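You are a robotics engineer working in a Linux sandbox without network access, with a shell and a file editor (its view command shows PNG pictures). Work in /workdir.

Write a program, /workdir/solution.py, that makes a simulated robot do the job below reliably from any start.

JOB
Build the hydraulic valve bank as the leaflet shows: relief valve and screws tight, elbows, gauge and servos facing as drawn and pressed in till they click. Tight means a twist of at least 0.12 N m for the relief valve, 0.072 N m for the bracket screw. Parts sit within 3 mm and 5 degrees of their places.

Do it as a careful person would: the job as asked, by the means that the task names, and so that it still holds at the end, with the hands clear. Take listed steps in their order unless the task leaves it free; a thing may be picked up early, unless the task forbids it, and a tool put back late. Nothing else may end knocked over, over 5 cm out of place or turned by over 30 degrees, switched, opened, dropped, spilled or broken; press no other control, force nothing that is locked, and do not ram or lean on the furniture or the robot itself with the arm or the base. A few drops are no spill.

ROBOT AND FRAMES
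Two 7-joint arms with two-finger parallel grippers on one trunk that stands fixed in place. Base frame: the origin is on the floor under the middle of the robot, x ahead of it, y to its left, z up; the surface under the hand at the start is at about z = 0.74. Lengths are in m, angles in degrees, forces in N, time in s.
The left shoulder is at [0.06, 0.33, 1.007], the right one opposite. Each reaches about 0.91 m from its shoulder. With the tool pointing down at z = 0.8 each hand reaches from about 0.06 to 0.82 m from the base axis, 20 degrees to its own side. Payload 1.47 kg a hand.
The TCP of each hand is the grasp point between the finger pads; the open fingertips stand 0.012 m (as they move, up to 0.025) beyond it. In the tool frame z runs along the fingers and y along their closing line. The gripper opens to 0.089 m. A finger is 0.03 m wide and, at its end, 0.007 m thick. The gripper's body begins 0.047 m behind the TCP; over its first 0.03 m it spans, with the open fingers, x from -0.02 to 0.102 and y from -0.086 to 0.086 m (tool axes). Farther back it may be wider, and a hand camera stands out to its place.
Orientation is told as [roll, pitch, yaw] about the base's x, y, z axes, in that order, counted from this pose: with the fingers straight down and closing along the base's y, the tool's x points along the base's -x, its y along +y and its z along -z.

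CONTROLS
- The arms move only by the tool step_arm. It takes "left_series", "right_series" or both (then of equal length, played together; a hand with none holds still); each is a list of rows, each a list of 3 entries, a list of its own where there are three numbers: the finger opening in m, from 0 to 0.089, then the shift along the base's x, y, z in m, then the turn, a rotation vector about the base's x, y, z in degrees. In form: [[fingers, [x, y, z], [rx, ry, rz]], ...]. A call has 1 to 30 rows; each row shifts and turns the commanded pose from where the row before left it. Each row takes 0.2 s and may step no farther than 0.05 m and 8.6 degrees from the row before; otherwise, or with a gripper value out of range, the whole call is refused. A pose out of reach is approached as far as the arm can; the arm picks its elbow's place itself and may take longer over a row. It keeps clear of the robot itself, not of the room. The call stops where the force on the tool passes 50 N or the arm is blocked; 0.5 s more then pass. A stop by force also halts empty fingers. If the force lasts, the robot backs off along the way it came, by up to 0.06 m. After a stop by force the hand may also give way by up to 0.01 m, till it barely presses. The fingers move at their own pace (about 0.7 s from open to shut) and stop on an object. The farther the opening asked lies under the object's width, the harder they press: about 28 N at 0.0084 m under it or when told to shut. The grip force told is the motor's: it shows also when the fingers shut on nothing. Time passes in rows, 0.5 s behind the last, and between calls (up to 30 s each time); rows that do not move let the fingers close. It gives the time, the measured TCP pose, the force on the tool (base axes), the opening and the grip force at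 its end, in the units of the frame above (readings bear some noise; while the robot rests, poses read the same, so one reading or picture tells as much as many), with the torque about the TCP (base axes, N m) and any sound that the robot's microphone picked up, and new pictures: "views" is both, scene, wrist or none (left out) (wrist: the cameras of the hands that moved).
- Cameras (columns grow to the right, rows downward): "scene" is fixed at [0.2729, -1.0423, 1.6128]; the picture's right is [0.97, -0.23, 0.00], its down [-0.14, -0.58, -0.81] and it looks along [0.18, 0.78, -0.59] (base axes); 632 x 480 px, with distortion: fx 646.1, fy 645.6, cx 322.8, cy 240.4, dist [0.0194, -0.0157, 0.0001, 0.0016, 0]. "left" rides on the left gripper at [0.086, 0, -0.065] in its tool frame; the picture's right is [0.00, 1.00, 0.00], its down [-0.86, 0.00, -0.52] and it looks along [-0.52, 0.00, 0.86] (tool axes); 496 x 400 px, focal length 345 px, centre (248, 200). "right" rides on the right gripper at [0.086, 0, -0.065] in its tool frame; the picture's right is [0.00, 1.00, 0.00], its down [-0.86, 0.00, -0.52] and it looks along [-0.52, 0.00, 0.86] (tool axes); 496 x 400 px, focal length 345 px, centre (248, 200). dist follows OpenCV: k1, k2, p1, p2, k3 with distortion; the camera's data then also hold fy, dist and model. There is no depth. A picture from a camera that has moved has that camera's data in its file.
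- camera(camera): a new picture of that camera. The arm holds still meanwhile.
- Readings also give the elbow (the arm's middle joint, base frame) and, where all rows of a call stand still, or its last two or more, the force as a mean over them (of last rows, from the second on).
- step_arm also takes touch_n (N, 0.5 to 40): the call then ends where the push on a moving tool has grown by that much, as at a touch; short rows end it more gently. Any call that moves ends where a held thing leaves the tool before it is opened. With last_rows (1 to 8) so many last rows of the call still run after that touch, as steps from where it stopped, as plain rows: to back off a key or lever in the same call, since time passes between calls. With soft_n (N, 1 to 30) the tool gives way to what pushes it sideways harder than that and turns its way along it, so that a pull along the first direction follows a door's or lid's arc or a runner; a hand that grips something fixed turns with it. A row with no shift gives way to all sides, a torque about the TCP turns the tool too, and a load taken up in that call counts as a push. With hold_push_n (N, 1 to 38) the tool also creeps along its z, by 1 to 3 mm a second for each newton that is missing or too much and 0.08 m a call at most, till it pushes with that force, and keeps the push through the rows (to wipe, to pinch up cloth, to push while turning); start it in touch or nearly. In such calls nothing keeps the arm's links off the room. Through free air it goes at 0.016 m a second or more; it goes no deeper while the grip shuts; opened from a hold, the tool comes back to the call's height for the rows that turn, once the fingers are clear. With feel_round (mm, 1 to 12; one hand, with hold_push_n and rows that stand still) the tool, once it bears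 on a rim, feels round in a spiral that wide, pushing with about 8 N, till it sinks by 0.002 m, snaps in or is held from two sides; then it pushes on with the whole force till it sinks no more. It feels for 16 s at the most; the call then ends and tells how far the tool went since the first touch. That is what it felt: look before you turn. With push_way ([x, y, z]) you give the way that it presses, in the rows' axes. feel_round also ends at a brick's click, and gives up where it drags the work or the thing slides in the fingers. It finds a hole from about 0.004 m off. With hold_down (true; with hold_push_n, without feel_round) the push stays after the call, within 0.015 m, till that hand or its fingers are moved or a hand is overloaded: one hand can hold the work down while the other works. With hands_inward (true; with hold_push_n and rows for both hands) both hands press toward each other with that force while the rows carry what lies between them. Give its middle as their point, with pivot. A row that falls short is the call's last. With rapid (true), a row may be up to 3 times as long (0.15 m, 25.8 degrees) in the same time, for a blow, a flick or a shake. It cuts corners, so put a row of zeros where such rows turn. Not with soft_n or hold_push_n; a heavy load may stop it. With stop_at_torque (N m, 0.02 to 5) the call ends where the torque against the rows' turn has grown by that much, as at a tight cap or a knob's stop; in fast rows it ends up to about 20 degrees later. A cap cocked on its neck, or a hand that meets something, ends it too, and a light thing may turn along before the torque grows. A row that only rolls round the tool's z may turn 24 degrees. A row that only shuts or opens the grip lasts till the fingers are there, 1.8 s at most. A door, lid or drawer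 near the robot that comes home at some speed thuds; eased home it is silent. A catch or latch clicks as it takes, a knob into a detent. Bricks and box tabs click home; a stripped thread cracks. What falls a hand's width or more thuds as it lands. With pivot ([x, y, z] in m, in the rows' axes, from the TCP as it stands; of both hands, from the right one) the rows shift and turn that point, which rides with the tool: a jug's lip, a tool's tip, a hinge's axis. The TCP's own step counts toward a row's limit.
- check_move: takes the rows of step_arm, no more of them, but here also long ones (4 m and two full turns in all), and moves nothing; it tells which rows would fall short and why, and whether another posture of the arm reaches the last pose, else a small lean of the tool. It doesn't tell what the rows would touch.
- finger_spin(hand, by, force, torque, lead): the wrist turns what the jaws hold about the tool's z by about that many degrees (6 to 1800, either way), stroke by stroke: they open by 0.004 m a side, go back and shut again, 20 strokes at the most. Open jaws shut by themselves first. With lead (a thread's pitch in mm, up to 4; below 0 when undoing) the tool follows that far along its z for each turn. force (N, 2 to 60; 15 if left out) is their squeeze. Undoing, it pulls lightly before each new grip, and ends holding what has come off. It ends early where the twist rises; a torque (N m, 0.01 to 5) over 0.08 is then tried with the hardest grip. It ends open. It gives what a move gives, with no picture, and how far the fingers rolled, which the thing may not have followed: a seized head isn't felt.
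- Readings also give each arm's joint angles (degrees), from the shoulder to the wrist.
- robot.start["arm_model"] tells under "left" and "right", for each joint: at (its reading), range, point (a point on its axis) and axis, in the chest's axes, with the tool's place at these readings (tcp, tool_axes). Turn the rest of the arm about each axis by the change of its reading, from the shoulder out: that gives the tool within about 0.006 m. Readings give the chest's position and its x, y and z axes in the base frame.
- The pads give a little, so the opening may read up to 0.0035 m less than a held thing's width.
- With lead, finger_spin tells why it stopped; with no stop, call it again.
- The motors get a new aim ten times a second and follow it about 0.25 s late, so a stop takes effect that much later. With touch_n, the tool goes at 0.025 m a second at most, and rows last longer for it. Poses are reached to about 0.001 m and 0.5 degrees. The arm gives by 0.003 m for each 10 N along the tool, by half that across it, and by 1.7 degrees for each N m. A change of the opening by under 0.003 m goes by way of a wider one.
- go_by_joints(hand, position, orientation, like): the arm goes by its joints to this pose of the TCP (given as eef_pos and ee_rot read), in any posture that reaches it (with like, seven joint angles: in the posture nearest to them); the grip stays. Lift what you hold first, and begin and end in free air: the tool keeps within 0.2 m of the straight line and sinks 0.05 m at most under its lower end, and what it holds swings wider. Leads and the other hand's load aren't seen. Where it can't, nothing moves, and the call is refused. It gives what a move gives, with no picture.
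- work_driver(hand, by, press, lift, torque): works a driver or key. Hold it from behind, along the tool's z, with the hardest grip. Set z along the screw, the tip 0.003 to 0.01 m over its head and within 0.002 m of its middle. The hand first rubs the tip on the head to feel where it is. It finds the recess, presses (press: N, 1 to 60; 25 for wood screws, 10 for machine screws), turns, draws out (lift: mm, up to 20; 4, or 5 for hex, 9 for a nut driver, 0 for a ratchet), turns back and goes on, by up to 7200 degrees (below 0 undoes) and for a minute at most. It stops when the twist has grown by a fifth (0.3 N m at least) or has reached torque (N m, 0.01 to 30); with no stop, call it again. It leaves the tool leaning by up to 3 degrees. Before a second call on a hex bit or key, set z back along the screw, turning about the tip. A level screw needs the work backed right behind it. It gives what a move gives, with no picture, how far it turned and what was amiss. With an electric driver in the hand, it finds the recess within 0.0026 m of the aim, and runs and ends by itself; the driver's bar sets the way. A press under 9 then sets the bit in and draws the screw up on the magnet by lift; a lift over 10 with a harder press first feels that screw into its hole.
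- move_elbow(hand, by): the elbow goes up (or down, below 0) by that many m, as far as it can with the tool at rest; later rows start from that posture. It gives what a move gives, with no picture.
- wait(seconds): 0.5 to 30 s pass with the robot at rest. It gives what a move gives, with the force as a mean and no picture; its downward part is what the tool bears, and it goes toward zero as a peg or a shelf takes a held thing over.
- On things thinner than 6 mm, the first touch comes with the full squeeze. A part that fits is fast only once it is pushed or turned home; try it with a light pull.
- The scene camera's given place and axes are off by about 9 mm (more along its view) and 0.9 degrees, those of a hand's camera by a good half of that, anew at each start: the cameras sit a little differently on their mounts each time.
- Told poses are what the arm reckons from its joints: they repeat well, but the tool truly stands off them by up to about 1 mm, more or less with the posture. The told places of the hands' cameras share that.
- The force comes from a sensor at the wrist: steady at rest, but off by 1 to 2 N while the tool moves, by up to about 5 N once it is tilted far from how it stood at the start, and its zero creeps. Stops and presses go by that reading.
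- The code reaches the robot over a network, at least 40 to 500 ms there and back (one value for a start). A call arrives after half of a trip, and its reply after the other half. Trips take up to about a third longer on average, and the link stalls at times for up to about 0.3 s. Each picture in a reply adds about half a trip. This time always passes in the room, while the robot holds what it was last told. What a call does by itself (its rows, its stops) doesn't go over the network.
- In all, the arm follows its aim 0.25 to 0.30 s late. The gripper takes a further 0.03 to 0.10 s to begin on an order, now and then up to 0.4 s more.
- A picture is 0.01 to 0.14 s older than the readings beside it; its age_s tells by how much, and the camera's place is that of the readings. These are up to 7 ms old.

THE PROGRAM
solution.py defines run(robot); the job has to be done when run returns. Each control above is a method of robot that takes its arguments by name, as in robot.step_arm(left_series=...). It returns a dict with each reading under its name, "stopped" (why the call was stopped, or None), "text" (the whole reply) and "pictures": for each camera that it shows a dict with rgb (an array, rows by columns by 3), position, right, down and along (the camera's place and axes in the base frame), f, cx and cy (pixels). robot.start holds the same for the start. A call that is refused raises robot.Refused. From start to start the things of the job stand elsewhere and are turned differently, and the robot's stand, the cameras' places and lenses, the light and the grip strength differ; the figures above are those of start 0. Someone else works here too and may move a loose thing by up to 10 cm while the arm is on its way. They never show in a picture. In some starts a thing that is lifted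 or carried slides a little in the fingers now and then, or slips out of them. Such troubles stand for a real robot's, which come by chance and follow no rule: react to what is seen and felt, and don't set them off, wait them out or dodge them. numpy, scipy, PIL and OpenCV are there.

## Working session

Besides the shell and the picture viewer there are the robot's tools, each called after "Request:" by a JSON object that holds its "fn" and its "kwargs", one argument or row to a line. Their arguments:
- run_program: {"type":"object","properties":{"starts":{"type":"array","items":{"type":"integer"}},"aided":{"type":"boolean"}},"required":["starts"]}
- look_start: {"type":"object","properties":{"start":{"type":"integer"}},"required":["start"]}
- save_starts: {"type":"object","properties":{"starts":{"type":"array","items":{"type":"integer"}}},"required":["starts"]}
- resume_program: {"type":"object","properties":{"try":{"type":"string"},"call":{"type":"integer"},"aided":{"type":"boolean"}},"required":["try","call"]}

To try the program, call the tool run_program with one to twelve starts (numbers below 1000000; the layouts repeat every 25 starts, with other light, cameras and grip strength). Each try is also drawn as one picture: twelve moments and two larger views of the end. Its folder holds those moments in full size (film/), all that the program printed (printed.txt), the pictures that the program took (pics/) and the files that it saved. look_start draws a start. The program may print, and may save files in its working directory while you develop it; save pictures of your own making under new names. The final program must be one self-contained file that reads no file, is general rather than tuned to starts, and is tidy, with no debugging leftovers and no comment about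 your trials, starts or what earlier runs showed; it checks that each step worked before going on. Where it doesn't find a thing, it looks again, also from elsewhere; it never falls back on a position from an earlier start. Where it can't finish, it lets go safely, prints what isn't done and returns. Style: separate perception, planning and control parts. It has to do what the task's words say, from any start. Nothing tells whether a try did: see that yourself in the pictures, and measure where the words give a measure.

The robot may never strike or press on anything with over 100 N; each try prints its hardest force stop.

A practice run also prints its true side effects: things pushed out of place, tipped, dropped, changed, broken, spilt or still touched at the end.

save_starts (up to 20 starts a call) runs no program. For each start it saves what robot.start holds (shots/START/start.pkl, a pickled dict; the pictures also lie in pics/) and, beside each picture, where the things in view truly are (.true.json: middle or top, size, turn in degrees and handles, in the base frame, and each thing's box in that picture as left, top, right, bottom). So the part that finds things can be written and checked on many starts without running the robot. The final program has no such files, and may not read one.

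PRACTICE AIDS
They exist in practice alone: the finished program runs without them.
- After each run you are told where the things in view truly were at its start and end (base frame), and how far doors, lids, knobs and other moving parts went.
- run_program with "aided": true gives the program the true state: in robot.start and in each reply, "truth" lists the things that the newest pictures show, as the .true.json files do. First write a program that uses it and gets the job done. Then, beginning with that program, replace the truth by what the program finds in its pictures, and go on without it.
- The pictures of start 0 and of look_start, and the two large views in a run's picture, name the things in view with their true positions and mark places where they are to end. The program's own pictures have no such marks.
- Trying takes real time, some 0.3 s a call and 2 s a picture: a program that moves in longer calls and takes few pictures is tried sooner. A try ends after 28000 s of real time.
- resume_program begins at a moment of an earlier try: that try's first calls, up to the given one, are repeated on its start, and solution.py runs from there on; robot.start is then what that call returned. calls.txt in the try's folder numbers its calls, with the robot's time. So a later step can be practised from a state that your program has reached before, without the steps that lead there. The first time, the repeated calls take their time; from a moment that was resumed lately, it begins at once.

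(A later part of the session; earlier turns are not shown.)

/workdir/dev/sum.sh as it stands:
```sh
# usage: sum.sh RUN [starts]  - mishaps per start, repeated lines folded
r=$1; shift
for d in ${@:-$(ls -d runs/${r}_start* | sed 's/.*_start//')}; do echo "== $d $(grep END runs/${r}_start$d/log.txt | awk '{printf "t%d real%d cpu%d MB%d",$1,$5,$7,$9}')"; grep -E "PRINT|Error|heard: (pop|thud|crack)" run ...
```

Request:
{"fn": "run_program", "kwargs": {
  "starts": [2,3,5,6,9,10,12,13,14,16],
  "aided": true
}}

```text
start 2: the program ran to its end; ended at 1502 s after 925 calls; force stops 0; side effects: none; picture: runs/043_start2/film.png
truly, at the start (base frame, m): valve block middle [0.55, -0.067, 0.767], turned -112.0 degrees; valve spool middle [0.662, 0.279, 0.756], turned 44.0 degrees; shaft coupling middle [0.726, 0.232, 0.748], turned 123.0 degrees; valve spool middle [0.664, 0.06, 0.756], turned -101.0 degrees; shaft coupling middle [0.539, 0.317, 0.748], turned -32.0 degrees; valve spool middle [0.667, 0.182, 0.756], turned 133.0 degrees; shaft coupling middle [0.549, 0.204, 0.748], turned -43.0 degrees; servo plate middle [0.692, -0.07, 0.754], turned -108.0 degrees; valve servo middle [0.731, 0.168, 0.747], turned -161.0 degrees; valve servo middle [0.539, 0.134, 0.747], turned -47.0 degrees; valve servo middle [0.427, -0.063, 0.747], turned 81.0 degrees; red elbow middle [0.508, -0.372, 0.746], turned -147.0 degrees; blue elbow middle [0.546, -0.366, 0.746], turned -141.0 degrees; pressure gauge middle [0.407, -0.384, 0.754], turned 116.0 degrees; relief valve middle [0.515, -0.326, 0.754], turned -17.0 degrees; bracket screw middle [0.607, 0.066, 0.748], turned 4.0 degrees
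truly, at the end (base frame, m): valve block middle [0.551, -0.072, 0.767], turned -116.0 degrees; valve spool middle [0.543, -0.108, 0.761], turned 167.0 degrees; shaft coupling middle [0.56, -0.076, 0.78], turned 171.0 degrees; valve spool middle [0.575, -0.044, 0.761], turned 31.0 degrees; shaft coupling middle [0.543, -0.108, 0.78], turned 94.0 degrees; valve spool middle [0.559, -0.076, 0.761], turned 97.0 degrees; shaft coupling middle [0.575, -0.044, 0.78], turned -147.0 degrees; servo plate middle [0.567, -0.08, 0.794], turned -116.0 degrees; valve servo middle [0.582, -0.047, 0.802], turned -116.0 degrees; valve servo middle [0.566, -0.079, 0.802], turned -116.0 degrees; valve servo middle [0.55, -0.112, 0.802], turned -116.0 degrees; red elbow middle [0.548, -0.003, 0.766], turned -116.0 degrees; blue elbow middle [0.494, -0.112, 0.766], turned -116.0 degrees; pressure gauge middle [0.535, -0.04, 0.766], turned -115.0 degrees; relief valve middle [0.516, -0.078, 0.767], turned 145.0 degrees; bracket screw middle [0.6, -0.021, 0.794], turned -135.0 degrees
The valve bank is built.

start 3: the program ran to its end; ended at 1891 s after 1179 calls; force stops 0; side effects: none; picture: runs/043_start3/film.png
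truly, at the start (base frame, m): valve block middle [0.547, -0.017, 0.767], turned -89.0 degrees; valve spool middle [0.443, 0.344, 0.756], turned -5.0 degrees; shaft coupling middle [0.423, -0.047, 0.748], turned -35.0 degrees; valve spool middle [0.398, 0.317, 0.756], turned 160.0 degrees; shaft coupling middle [0.494, 0.408, 0.748], turned -48.0 degrees; valve spool middle [0.413, 0.005, 0.756], turned 102.0 degrees; shaft coupling middle [0.627, 0.083, 0.748], turned 134.0 degrees; servo plate middle [0.67, -0.034, 0.754], turned -89.0 degrees; valve servo middle [0.721, 0.277, 0.747], turned -148.0 degrees; valve servo middle [0.456, 0.103, 0.747], turned -27.0 degrees; valve servo middle [0.614, 0.373, 0.747], turned 169.0 degrees; red elbow middle [0.629, -0.133, 0.746], turned 38.0 degrees; blue elbow middle [0.417, -0.266, 0.746], turned -132.0 degrees; pressure gauge middle [0.458, -0.111, 0.754], turned -65.0 degrees; relief valve middle [0.47, -0.028, 0.754], turned 137.0 degrees; bracket screw middle [0.747, 0.071, 0.748], turned -161.0 degrees
truly, at the end (base frame, m): valve block middle [0.55, -0.023, 0.767], turned -99.0 degrees; servo plate middle [0.568, -0.026, 0.794], turned -99.0 degrees; valve servo middle [0.567, -0.026, 0.802], turned -99.0 degrees; valve servo middle [0.561, -0.061, 0.802], turned -99.0 degrees; valve servo middle [0.572, 0.01, 0.802], turned -99.0 degrees; red elbow middle [0.528, 0.042, 0.766], turned -99.0 degrees; blue elbow middle [0.508, -0.078, 0.766], turned -99.0 degrees; pressure gauge middle [0.526, 0.002, 0.766], turned -99.0 degrees; relief valve middle [0.519, -0.039, 0.767], turned 142.0 degrees; bracket screw middle [0.582, 0.04, 0.794], turned -44.0 degrees; quick coupler middle [0.471, -0.574, 0.756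], turned -100.0 degrees; lifting magnet middle [0.47, -0.675, 0.762], turned -90.0 degrees; breaker attachment middle [0.597, -0.646, 0.756], turned -35.0 degrees
The valve bank is built.

start 5: the program ran to its end; ended at 2275 s after 1291 calls; force stops 0; side effects: none; picture: runs/043_start5/film.png
truly, at the start (base frame, m): valve block middle [0.566, 0.062, 0.767], turned -86.0 degrees; valve spool middle [0.504, 0.379, 0.756], turned 93.0 degrees; shaft coupling middle [0.726, 0.271, 0.748], turned 161.0 degrees; valve spool middle [0.509, 0.296, 0.756], turned 50.0 degrees; shaft coupling middle [0.523, 0.196, 0.748], turned -86.0 degrees; valve spool middle [0.403, -0.003, 0.756], turned -78.0 degrees; shaft coupling middle [0.557, 0.247, 0.748], turned -146.0 degrees; servo plate middle [0.684, -0.008, 0.754], turned -115.0 degrees; valve servo middle [0.437, 0.126, 0.747], turned 29.0 degrees; valve servo middle [0.471, 0.029, 0.747], turned 109.0 degrees; valve servo middle [0.596, 0.429, 0.747], turned 87.0 degrees; red elbow middle [0.41, -0.099, 0.746], turned -56.0 degrees; blue elbow middle [0.511, -0.184, 0.746], turned 60.0 degrees; pressure gauge middle [0.523, -0.31, 0.754], turned 153.0 degrees; relief valve middle [0.522, -0.069, 0.754], turned 36.0 degrees; bracket screw middle [0.485, 0.09, 0.748], turned -110.0 degrees
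truly, at the end (base frame, m): valve block middle [0.565, 0.055, 0.767], turned -91.0 degrees; valve spool middle [0.573, 0.018, 0.761], turned -79.0 degrees; shaft coupling middle [0.574, 0.019, 0.78], turned -152.0 degrees; valve spool middle [0.574, 0.054, 0.761], turned 56.0 degrees; shaft coupling middle [0.575, 0.09, 0.78], turned -49.0 degrees; valve spool middle [0.575, 0.09, 0.761], turned -170.0 degrees; shaft coupling middle [0.574, 0.054, 0.78], turned -60.0 degrees; servo plate middle [0.582, 0.054, 0.794], turned -91.0 degrees; valve servo middle [0.581, 0.054, 0.802], turned -91.0 degrees; valve servo middle [0.58, 0.018, 0.802], turned -91.0 degrees; valve servo middle [0.582, 0.09, 0.802], turned -92.0 degrees; red elbow middle [0.533, 0.116, 0.766], turned -91.0 degrees; blue elbow middle [0.531, -0.006, 0.766], turned -90.0 degrees; pressure gauge middle [0.537, 0.076, 0.766], turned -93.0 degrees; relief valve middle [0.536, 0.034, 0.767], turned 119.0 degrees; bracket screw middle [0.588, 0.121, 0.794], turned 143.0 degrees
The valve bank is built.

start 6: the program ran to its end; ended at 1477 s after 854 calls; force stops 1, the hardest at 125 N; side effects: vb block on the floor; vb spool1 on the floor; vb coupling1 on the floor; vb spool2 on the floor; vb coupling2 on the floor; vb coupling3 on the floor; picture: runs/043_start6/film.png
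truly, at the start (base frame, m): valve block middle [0.65, -0.005, 0.767], turned -78.0 degrees; valve spool middle [0.793, 0.225, 0.756], turned 67.0 degrees; shaft coupling middle [0.579, 0.325, 0.748], turned -83.0 degrees; valve spool middle [0.498, 0.271, 0.756], turned 104.0 degrees; shaft coupling middle [0.519, -0.09, 0.748], turned -74.0 degrees; valve spool middle [0.54, 0.01, 0.756], turned 47.0 degrees; shaft coupling middle [0.603, 0.112, 0.748], turned 145.0 degrees; servo plate middle [0.796, 0.014, 0.754], turned -68.0 degrees; valve servo middle [0.542, 0.097, 0.747], turned -99.0 degrees; valve servo middle [0.642, 0.168, 0.747], turned -136.0 degrees; valve servo middle [0.707, 0.354, 0.747], turned -92.0 degrees; red elbow middle [0.81, -0.106, 0.746], turned -174.0 degrees; blue elbow middle [0.618, -0.132, 0.746], turned 28.0 degrees; pressure gauge middle [0.539, -0.154, 0.754], turned 123.0 degrees; relief valve middle [0.53, -0.046, 0.754], turned 155.0 degrees; bracket screw middle [0.61, -0.371, 0.748], turned -100.0 degrees
truly, at the end (base frame, m): valve servo middle [0.542, 0.097, 0.747], turned -99.0 degrees; valve servo middle [0.642, 0.168, 0.747], turned -136.0 degrees; valve servo middle [0.707, 0.354, 0.747], turned -92.0 degrees; bracket screw middle [0.722, -0.087, 0.743], turned -151.0 degrees; quick coupler middle [0.571, -0.574, 0.756], turned -100.0 degrees; lifting magnet middle [0.57, -0.675, 0.762], turned -90.0 degrees; breaker attachment middle [0.697, -0.646, 0.756], turned -35.0 degrees
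Not done: bracket screw 2, servo 1, servo 2, servo 3

start 9: the program ran to its end; ended at 1595 s after 960 calls; force stops 0; side effects: none; picture: runs/043_start9/film.png
truly, at the start (base frame, m): valve block middle [0.608, -0.08, 0.767], turned -87.0 degrees; valve spool middle [0.522, -0.026, 0.756], turned 27.0 degrees; shaft coupling middle [0.542, 0.235, 0.748], turned 152.0 degrees; valve spool middle [0.54, -0.149, 0.756], turned -174.0 degrees; shaft coupling middle [0.58, 0.148, 0.748], turned 147.0 degrees; valve spool middle [0.528, 0.029, 0.756], turned -78.0 degrees; shaft coupling middle [0.47, 0.121, 0.748], turned 93.0 degrees; servo plate middle [0.723, -0.097, 0.754], turned -93.0 degrees; valve servo middle [0.589, 0.056, 0.747], turned 145.0 degrees; valve servo middle [0.761, 0.114, 0.747], turned -179.0 degrees; valve servo middle [0.778, 0.026, 0.747], turned -97.0 degrees; red elbow middle [0.632, -0.351, 0.746], turned -170.0 degrees; blue elbow middle [0.593, -0.397, 0.746], turned -176.0 degrees; pressure gauge middle [0.7, -0.21, 0.754], turned -119.0 degrees; relief valve middle [0.765, -0.215, 0.754], turned -15.0 degrees; bracket screw middle [0.497, -0.469, 0.748], turned -57.0 degrees
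truly, at the end (base frame, m): valve block middle [0.608, -0.089, 0.767], turned -105.0 degrees; valve spool middle [0.608, -0.126, 0.761], turned -81.0 degrees; servo plate middle [0.625, -0.094, 0.794], turned -105.0 degrees; valve servo middle [0.615, -0.129, 0.802], turned -106.0 degrees; valve servo middle [0.624, -0.094, 0.802], turned -106.0 degrees; valve servo middle [0.634, -0.059, 0.802], turned -106.0 degrees; red elbow middle [0.593, -0.022, 0.766], turned -105.0 degrees; blue elbow middle [0.56, -0.139, 0.766], turned -105.0 degrees; pressure gauge middle [0.586, -0.061, 0.766], turned -106.0 degrees; relief valve middle [0.575, -0.102, 0.767], turned -125.0 degrees; bracket screw middle [0.647, -0.03, 0.794], turned 153.0 degrees; quick coupler middle [0.521, -0.674, 0.756], turned -100.0 degrees; lifting magnet middle [0.52, -0.775, 0.762], turned -90.0 degrees; breaker attachment middle [0.647, -0.746, 0.756], turned -35.0 degrees; fitting block middle [0.52, -0.32, 0.751], turned -90.0 degrees
The valve bank is built.

start 10: the program ran to its end; ended at 1314 s after 839 calls; force stops 0; side effects: none; picture: runs/043_start10/film.png
truly, at the start (base frame, m): valve block middle [0.615, 0.097, 0.767], turned -91.0 degrees; valve spool middle [0.72, 0.343, 0.756], turned -174.0 degrees; shaft coupling middle [0.502, 0.061, 0.748], turned -6.0 degrees; valve spool middle [0.472, 0.267, 0.756], turned 80.0 degrees; shaft coupling middle [0.462, -0.005, 0.748], turned -8.0 degrees; valve spool middle [0.731, 0.391, 0.756], turned -70.0 degrees; shaft coupling middle [0.511, 0.241, 0.748], turned 136.0 degrees; servo plate middle [0.725, 0.101, 0.754], turned -75.0 degrees; valve servo middle [0.47, 0.165, 0.747], turned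 -37.0 degrees; valve servo middle [0.679, 0.438, 0.747], turned -22.0 degrees; valve servo middle [0.58, 0.242, 0.747], turned -47.0 degrees; red elbow middle [0.452, -0.097, 0.746], turned -64.0 degrees; blue elbow middle [0.508, -0.27, 0.746], turned 16.0 degrees; pressure gauge middle [0.51, 0.0, 0.754], turned -90.0 degrees; relief valve middle [0.522, 0.152, 0.754], turned -52.0 degrees; bracket screw middle [0.808, 0.153, 0.748], turned -132.0 degrees
truly, at the end (base frame, m): valve block middle [0.617, 0.09, 0.767], turned -97.0 degrees; valve spool middle [0.627, 0.089, 0.761], turned -40.0 degrees; valve spool middle [0.622, 0.053, 0.761], turned 105.0 degrees; servo plate middle [0.634, 0.088, 0.794], turned -96.0 degrees; valve servo middle [0.629, 0.053, 0.802], turned -97.0 degrees; valve servo middle [0.637, 0.124, 0.802], turned -97.0 degrees; valve servo middle [0.633, 0.089, 0.802], turned -97.0 degrees; red elbow middle [0.591, 0.155, 0.766], turned -97.0 degrees; blue elbow middle [0.577, 0.034, 0.766], turned -97.0 degrees; pressure gauge middle [0.591, 0.115, 0.766], turned -96.0 degrees; relief valve middle [0.586, 0.073, 0.767], turned -49.0 degrees; bracket screw middle [0.646, 0.154, 0.794], turned 180.0 degrees; bracket screw middle [0.631, 0.021, 0.797], turned -113.0 degrees; lifting magnet middle [0.52, -0.575, 0.762], turned -90.0 degrees; quick coupler middle [0.521, -0.474, 0.756], turned -100.0 degrees; breaker attachment middle [0.647, -0.546, 0.756], turned -35.0 degrees
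The valve bank is built.

start 12: the program ran to its end; ended at 1475 s after 951 calls; force stops 0; side effects: none; picture: runs/043_start12/film.png
truly, at the start (base frame, m): valve block middle [0.506, -0.392, 0.767], turned -92.0 degrees; valve spool middle [0.677, -0.127, 0.756], turned -138.0 degrees; shaft coupling middle [0.674, -0.241, 0.748], turned 63.0 degrees; valve spool middle [0.793, -0.252, 0.756], turned 96.0 degrees; shaft coupling middle [0.38, -0.347, 0.748], turned -102.0 degrees; valve spool middle [0.732, -0.458, 0.756], turned -81.0 degrees; shaft coupling middle [0.393, -0.436, 0.748], turned -134.0 degrees; servo plate middle [0.58, -0.51, 0.754], turned -135.0 degrees; valve servo middle [0.877, -0.392, 0.747], turned 157.0 degrees; valve servo middle [0.77, -0.424, 0.747], turned 57.0 degrees; valve servo middle [0.694, -0.407, 0.747], turned -79.0 degrees; red elbow middle [0.597, -0.567, 0.746], turned 140.0 degrees; blue elbow middle [0.279, -0.44, 0.746], turned -77.0 degrees; pressure gauge middle [0.173, -0.617, 0.754], turned -148.0 degrees; relief valve middle [0.505, -0.582, 0.754], turned -85.0 degrees; bracket screw middle [0.414, -0.517, 0.748], turned 47.0 degrees
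truly, at the end (base frame, m): valve block middle [0.504, -0.397, 0.767], turned -94.0 degrees; valve spool middle [0.513, -0.398, 0.761], turned -13.0 degrees; shaft coupling middle [0.511, -0.434, 0.78], turned -169.0 degrees; valve spool middle [0.511, -0.434, 0.761], turned 21.0 degrees; shaft coupling middle [0.515, -0.363, 0.78], turned 108.0 degrees; valve spool middle [0.516, -0.362, 0.761], turned -15.0 degrees; shaft coupling middle [0.513, -0.399, 0.78], turned 74.0 degrees; servo plate middle [0.521, -0.399, 0.794], turned -94.0 degrees; valve servo middle [0.938, -0.418, 0.747], turned 159.0 degrees; valve servo middle [0.518, -0.435, 0.802], turned -94.0 degrees; valve servo middle [0.52, -0.399, 0.802], turned -94.0 degrees; red elbow middle [0.475, -0.334, 0.766], turned -95.0 degrees; blue elbow middle [0.467, -0.456, 0.766], turned -94.0 degrees; pressure gauge middle [0.477, -0.374, 0.766], turned -94.0 degrees; relief valve middle [0.474, -0.416, 0.767], turned -41.0 degrees; bracket screw middle [0.521, -0.466, 0.798], turned 179.0 degrees
Not done: servo 1

start 13: the program ran to its end; ended at 2198 s after 1106 calls; force stops 0; side effects: none; picture: runs/043_start13/film.png
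truly, at the start (base frame, m): valve block middle [0.602, 0.014, 0.767], turned -86.0 degrees; valve spool middle [0.601, 0.258, 0.747], turned -104.0 degrees; shaft coupling middle [0.773, 0.069, 0.748], turned -6.0 degrees; valve spool middle [0.67, 0.353, 0.756], turned -39.0 degrees; shaft coupling middle [0.489, 0.127, 0.748], turned 43.0 degrees; valve spool middle [0.581, 0.136, 0.756], turned -5.0 degrees; shaft coupling middle [0.735, 0.115, 0.748], turned 153.0 degrees; servo plate middle [0.704, -0.037, 0.754], turned -98.0 degrees; valve servo middle [0.757, 0.199, 0.747], turned -1.0 degrees; valve servo middle [0.785, 0.315, 0.747], turned -118.0 degrees; valve servo middle [0.481, 0.035, 0.747], turned 40.0 degrees; red elbow middle [0.505, -0.368, 0.746], turned -70.0 degrees; blue elbow middle [0.48, -0.01, 0.746], turned 65.0 degrees; pressure gauge middle [0.564, -0.258, 0.754], turned 177.0 degrees; relief valve middle [0.503, -0.12, 0.754], turned 106.0 degrees; bracket screw middle [0.45, -0.098, 0.748], turned -161.0 degrees
truly, at the end (base frame, m): valve block middle [0.602, 0.003, 0.767], turned -98.0 degrees; valve spool middle [0.606, -0.034, 0.761], turned -111.0 degrees; servo plate middle [0.619, 0.001, 0.794], turned -98.0 degrees; valve servo middle [0.618, 0.001, 0.802], turned -98.0 degrees; valve servo middle [0.623, 0.036, 0.802], turned -98.0 degrees; valve servo middle [0.613, -0.035, 0.802], turned -98.0 degrees; red elbow middle [0.578, 0.068, 0.766], turned -98.0 degrees; blue elbow middle [0.56, -0.052, 0.766], turned -99.0 degrees; pressure gauge middle [0.576, 0.028, 0.766], turned -98.0 degrees; relief valve middle [0.57, -0.014, 0.767], turned -89.0 degrees; bracket screw middle [0.613, -0.066, 0.794], turned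 -176.0 degrees; bracket screw middle [0.632, 0.067, 0.794], turned 57.0 degrees; quick coupler middle [0.521, -0.574, 0.756], turned -100.0 degrees; lifting magnet middle [0.52, -0.675, 0.762], turned -90.0 degrees; breaker attachment middle [0.647, -0.646, 0.756], turned -35.0 degrees
The valve bank is built.

start 14: the program ran to its end; ended at 1776 s after 995 calls; force stops 0; side effects: none; picture: runs/043_start14/film.png
truly, at the start (base frame, m): valve block middle [0.59, 0.076, 0.767], turned 53.0 degrees; valve spool middle [0.493, 0.4, 0.756], turned 153.0 degrees; shaft coupling middle [0.46, 0.261, 0.748], turned 24.0 degrees; valve spool middle [0.733, 0.317, 0.756], turned -173.0 degrees; shaft coupling middle [0.568, 0.247, 0.748], turned -124.0 degrees; valve spool middle [0.79, 0.117, 0.756], turned -40.0 degrees; shaft coupling middle [0.813, 0.249, 0.748], turned 153.0 degrees; servo plate middle [0.719, 0.087, 0.754], turned -94.0 degrees; valve servo middle [0.67, 0.465, 0.747], turned -85.0 degrees; valve servo middle [0.572, 0.437, 0.747], turned 7.0 degrees; valve servo middle [0.758, 0.207, 0.747], turned 105.0 degrees; red elbow middle [0.638, 0.209, 0.746], turned -171.0 degrees; blue elbow middle [0.577, -0.208, 0.746], turned -62.0 degrees; pressure gauge middle [0.642, -0.164, 0.754], turned 132.0 degrees; relief valve middle [0.581, -0.236, 0.754], turned 102.0 degrees; bracket screw middle [0.465, -0.174, 0.748], turned -2.0 degrees
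truly, at the end (base frame, m): valve block middle [0.588, 0.077, 0.767], turned 46.0 degrees; servo plate middle [0.575, 0.089, 0.794], turned 47.0 degrees; valve servo middle [0.551, 0.062, 0.802], turned 46.0 degrees; valve servo middle [0.576, 0.088, 0.802], turned 46.0 degrees; valve servo middle [0.6, 0.115, 0.802], turned 46.0 degrees; red elbow middle [0.57, 0.01, 0.766], turned 46.0 degrees; blue elbow middle [0.654, 0.099, 0.766], turned 47.0 degrees; pressure gauge middle [0.594, 0.042, 0.766], turned 45.0 degrees; relief valve middle [0.623, 0.073, 0.767], turned -119.0 degrees; bracket screw middle [0.618, 0.14, 0.794], turned 8.0 degrees; bracket screw middle [0.526, 0.043, 0.794], turned 6.0 degrees; lifting magnet middle [0.52, -0.575, 0.762], turned -90.0 degrees; quick coupler middle [0.521, -0.474, 0.756], turned -100.0 degrees; breaker attachment middle [0.647, -0.546, 0.756], turned -35.0 degrees; spool block middle [0.52, 0.315, 0.752], turned -90.0 degrees
The valve bank is built.

start 16: the program ran to its end; ended at 1589 s after 999 calls; force stops 0; side effects: none; picture: runs/043_start16/film.png
truly, at the start (base frame, m): valve block middle [0.54, -0.069, 0.767], turned -93.0 degrees; valve spool middle [0.477, 0.045, 0.756], turned 22.0 degrees; shaft coupling middle [0.557, 0.215, 0.748], turned 84.0 degrees; valve spool middle [0.67, 0.161, 0.756], turned 129.0 degrees; shaft coupling middle [0.426, 0.008, 0.748], turned -9.0 degrees; valve spool middle [0.49, 0.311, 0.756], turned -107.0 degrees; shaft coupling middle [0.446, -0.082, 0.748], turned -140.0 degrees; servo plate middle [0.665, -0.03, 0.754], turned -71.0 degrees; valve servo middle [0.422, 0.322, 0.747], turned 145.0 degrees; valve servo middle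 [0.61, 0.309, 0.747], turned -176.0 degrees; valve servo middle [0.623, -0.245, 0.747], turned 50.0 degrees; red elbow middle [0.569, -0.183, 0.747], turned -94.0 degrees; blue elbow middle [0.418, -0.347, 0.746], turned 11.0 degrees; pressure gauge middle [0.457, -0.404, 0.754], turned 158.0 degrees; relief valve middle [0.462, -0.133, 0.754], turned -148.0 degrees; bracket screw middle [0.42, -0.029, 0.748], turned 8.0 degrees
truly, at the end (base frame, m): valve block middle [0.537, -0.073, 0.767], turned -94.0 degrees; valve spool middle [0.549, -0.038, 0.761], turned -117.0 degrees; servo plate middle [0.555, -0.074, 0.794], turned -94.0 degrees; valve servo middle [0.556, -0.038, 0.802], turned -94.0 degrees; valve servo middle [0.554, -0.074, 0.802], turned -94.0 degrees; valve servo middle [0.551, -0.11, 0.802], turned -94.0 degrees; red elbow middle [0.509, -0.01, 0.766], turned -94.0 degrees; blue elbow middle [0.5, -0.132, 0.766], turned -94.0 degrees; pressure gauge middle [0.511, -0.051, 0.766], turned -94.0 degrees; relief valve middle [0.508, -0.092, 0.767], turned -132.0 degrees; bracket screw middle [0.564, -0.008, 0.794], turned -85.0 degrees; quick coupler middle [0.471, -0.624, 0.756], turned -100.0 degrees; lifting magnet middle [0.47, -0.725, 0.762], turned -90.0 degrees; breaker attachment middle [0.597, -0.696, 0.756], turned -35.0 degrees
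The valve bank is built.
```

```bash
cd /workdir; bash dev/sum.sh 043; for s in 2 3 5 9 10 12 13 14 16; do echo == $s; awk '/fill bracket screw 1/{p=1} /fill servo [0-9]/{p=0} p' runs/043_start$s/log.txt | grep -E "STROKE|fill" | sed -E 's/.*STROKE //; s/.*fill.*/\n/; s/fast True/./; s/fast False/f/; s/0\.0([0-9]+) (T|F)[a-z]* /\1\2/; s/, 0\.79/,/; s/\.0\)/)/; s/ //g' | tr '\n' ' ' | cut -c1-900; echo; done
```

```text
== 10 t1313 real1655 cpu153 MB382
  #838 The valve bank is built.
== 12 t1474 real1774 cpu194 MB363
  #834 servo 2: there is no way to take hold of the servo
  #903#909#913#917 x11 servo 1: there is no way to take hold of the servo
  #948 Not done: servo 1
== 13 t2198 real2288 cpu244 MB385
  #66 relief valve: the fingers did not shut squarely on the part
  #170 relief valve: the block is not where it was
  #260 spool 3: the fingers did not shut squarely on the part
  #454 heard: pop
  #1101 The valve bank is built.
== 14 t1776 real2086 cpu185 MB354
  #978 heard: pop
  #986 heard: pop|stopped in row 10 (left hand): TOUCH; the commanded pose now l
  #994 The valve bank is built.
== 16 t1588 real1931 cpu196 MB380
  #999 The valve bank is built.
== 2 t1501 real1734 cpu181 MB378
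  #922 The valve bank is built.
== 3 t1891 real2195 cpu203 MB380
  #139 relief valve: the block is not where it was
  #262 coupling 3: the fingers did not shut squarely on the part
  #469#528 red elbow: the red elbow did not go in
  #1177 The valve bank is built.
== 5 t2274 real2580 cpu287 MB382
  #499#558 red elbow: the red elbow did not go in
  #1288 The valve bank is built.
== 6 t1476 real1737 cpu297 MB382
  #417 red elbow: the fingers did not shut squarely on the part
  #493 heard: pop
  #749 heard: thud, thud, thud, thud|stops so far: 1, the hardest at 125 N|stopped in row 9 (righ
  #750 heard: thud, thud, thud, thud|stops so far: 1, the hardest at 125 N
  #757 bracket screw 2: the fingers did not shut squarely on the part
  #758#780 bracket screw 2: the block is not where it was
  #764#769#785#790 x15 bracket screw 2: the block is not to be seen
  #853 Not done: bracket screw 2, servo 1, servo 2, servo 3
== 9 t1595 real1859 cpu200 MB351
  #145 relief valve: the block is not where it was
  #381 red elbow: the part has slipped out of the fingers
  #960 The valve bank is built.
== 2
  start(2,9,-116) . . . . . . . . . . f 43T(-12,4,-117) 85F(-17,4,-116) 78T(-19,4,-116)   startNone . . . . . . . . . . f 43TNone 85TNone 

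== 3
  start(79,9,-99) . . f 43F(169,8,-99) . . f 43F(24,7,-99) . . f 43F(156,5,-99) . . f 43T(66,4,-100) 85F(59,4,-99) 78F(56,4,-99) 72T(55,4,-99)   startNone . f 43FNone . f 43FNone f 43FNone . . . . . f 43TNone 85FNone 78FNone 72TNone 

== 5
  start(-99,9,-90) f 43F(109,9,-90) . f 43F(108,8,-90) . f 43F(31,7,-92) f 43F(-130,7,-91) f 43F(10,6,-91) . . f 43F(150,5,-91) . f 43T(-114,4,-91) 85F(-122,4,-91) 78F(-126,4,-91) 72T(-126,4,-91)   startNone . . . f 43TNone 85FNone 78FNone 72TNone 

== 9
  startNone . . . . . . . f 43FNone . . . . f 43TNone 85TNone   start(-92,9,-105) . . . . . . . . . . f 43T(-112,4,-105) 85T(-115,4,-105) 

== 10
  start(-58,9,-97) . . . . . . f 43F(0,6,-97) . . . f 43T(-74,4,-97) 85F(-80,4,-97) 78F(-83,4,-97) 72T(-83,4,-97)   startNone . f 43FNone . f 43TNone 85FNone 78TNone 

== 12
  start(-1,9,-92) f 43F(-158,9,-93) . f 43F(-120,8,-93) . . f 43F(44,7,-93) . . . . f 43F(111,5,-93) f 43T(-18,4,-93) 85F(-23,4,-93) 78T(-24,4,-93)   startNone . f 43TNone 85FNone 78FNone 72FNone 65TNone 

== 13
  startNone . . . . . f 43FNone . . . f 43FNone f 43TNone 85FNone 78FNone 72TNone   start(-57,9,-98) . . . . . . . . . . f 43T(-73,4,-98) 85F(-76,4,-98) 78T(-78,4,-98) 

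== 14
  startNone . . . . . f 43FNone . . . . f 43TNone 85TNone   start(-18,9,48) . . . . . f 43T(-157,7,47) 85F(115,6,47) 78F(28,6,46) 72F(-57,6,46) 65F(-144,6,47) 58F(128,6,46) 52F(40,5,47) 45F(-48,5,46) . f 43T(-36,4,46) 85T(-39,4,46) 

== 16
  start(36,9,-94) . . . f 43F(-110,7,-94) f 43F(33,7,-93) . . . . . f 43T(18,4,-94) 85F(14,4,-94) 78F(11,4,-94) 72F(9,4,-94) 65T(9,4,-94)   startNone . . . . . . . . . . f 43FNone f 43TNone 85FNone 78TNone 
```

```bash
cd /workdir; ls; wc -l src/*.py; ls runs | tail -15; df -h /workdir | tail -1
```

```text
dev
pics
runs
shots
solution.py
src
start0
tmp
    85 src/a_geometry.py
   217 src/b_models.py
   344 src/c_views.py
   352 src/d_search.py
   529 src/e_planning.py
   532 src/f_control.py
  2059 total
042_start17
042_start2
042_start23
042_start4
042_start5
043_start10
043_start12
043_start13
043_start14
043_start16
043_start2
043_start3
043_start5
043_start6
043_start9
/dev/vda        252G  5.3G   76G   7% /
```

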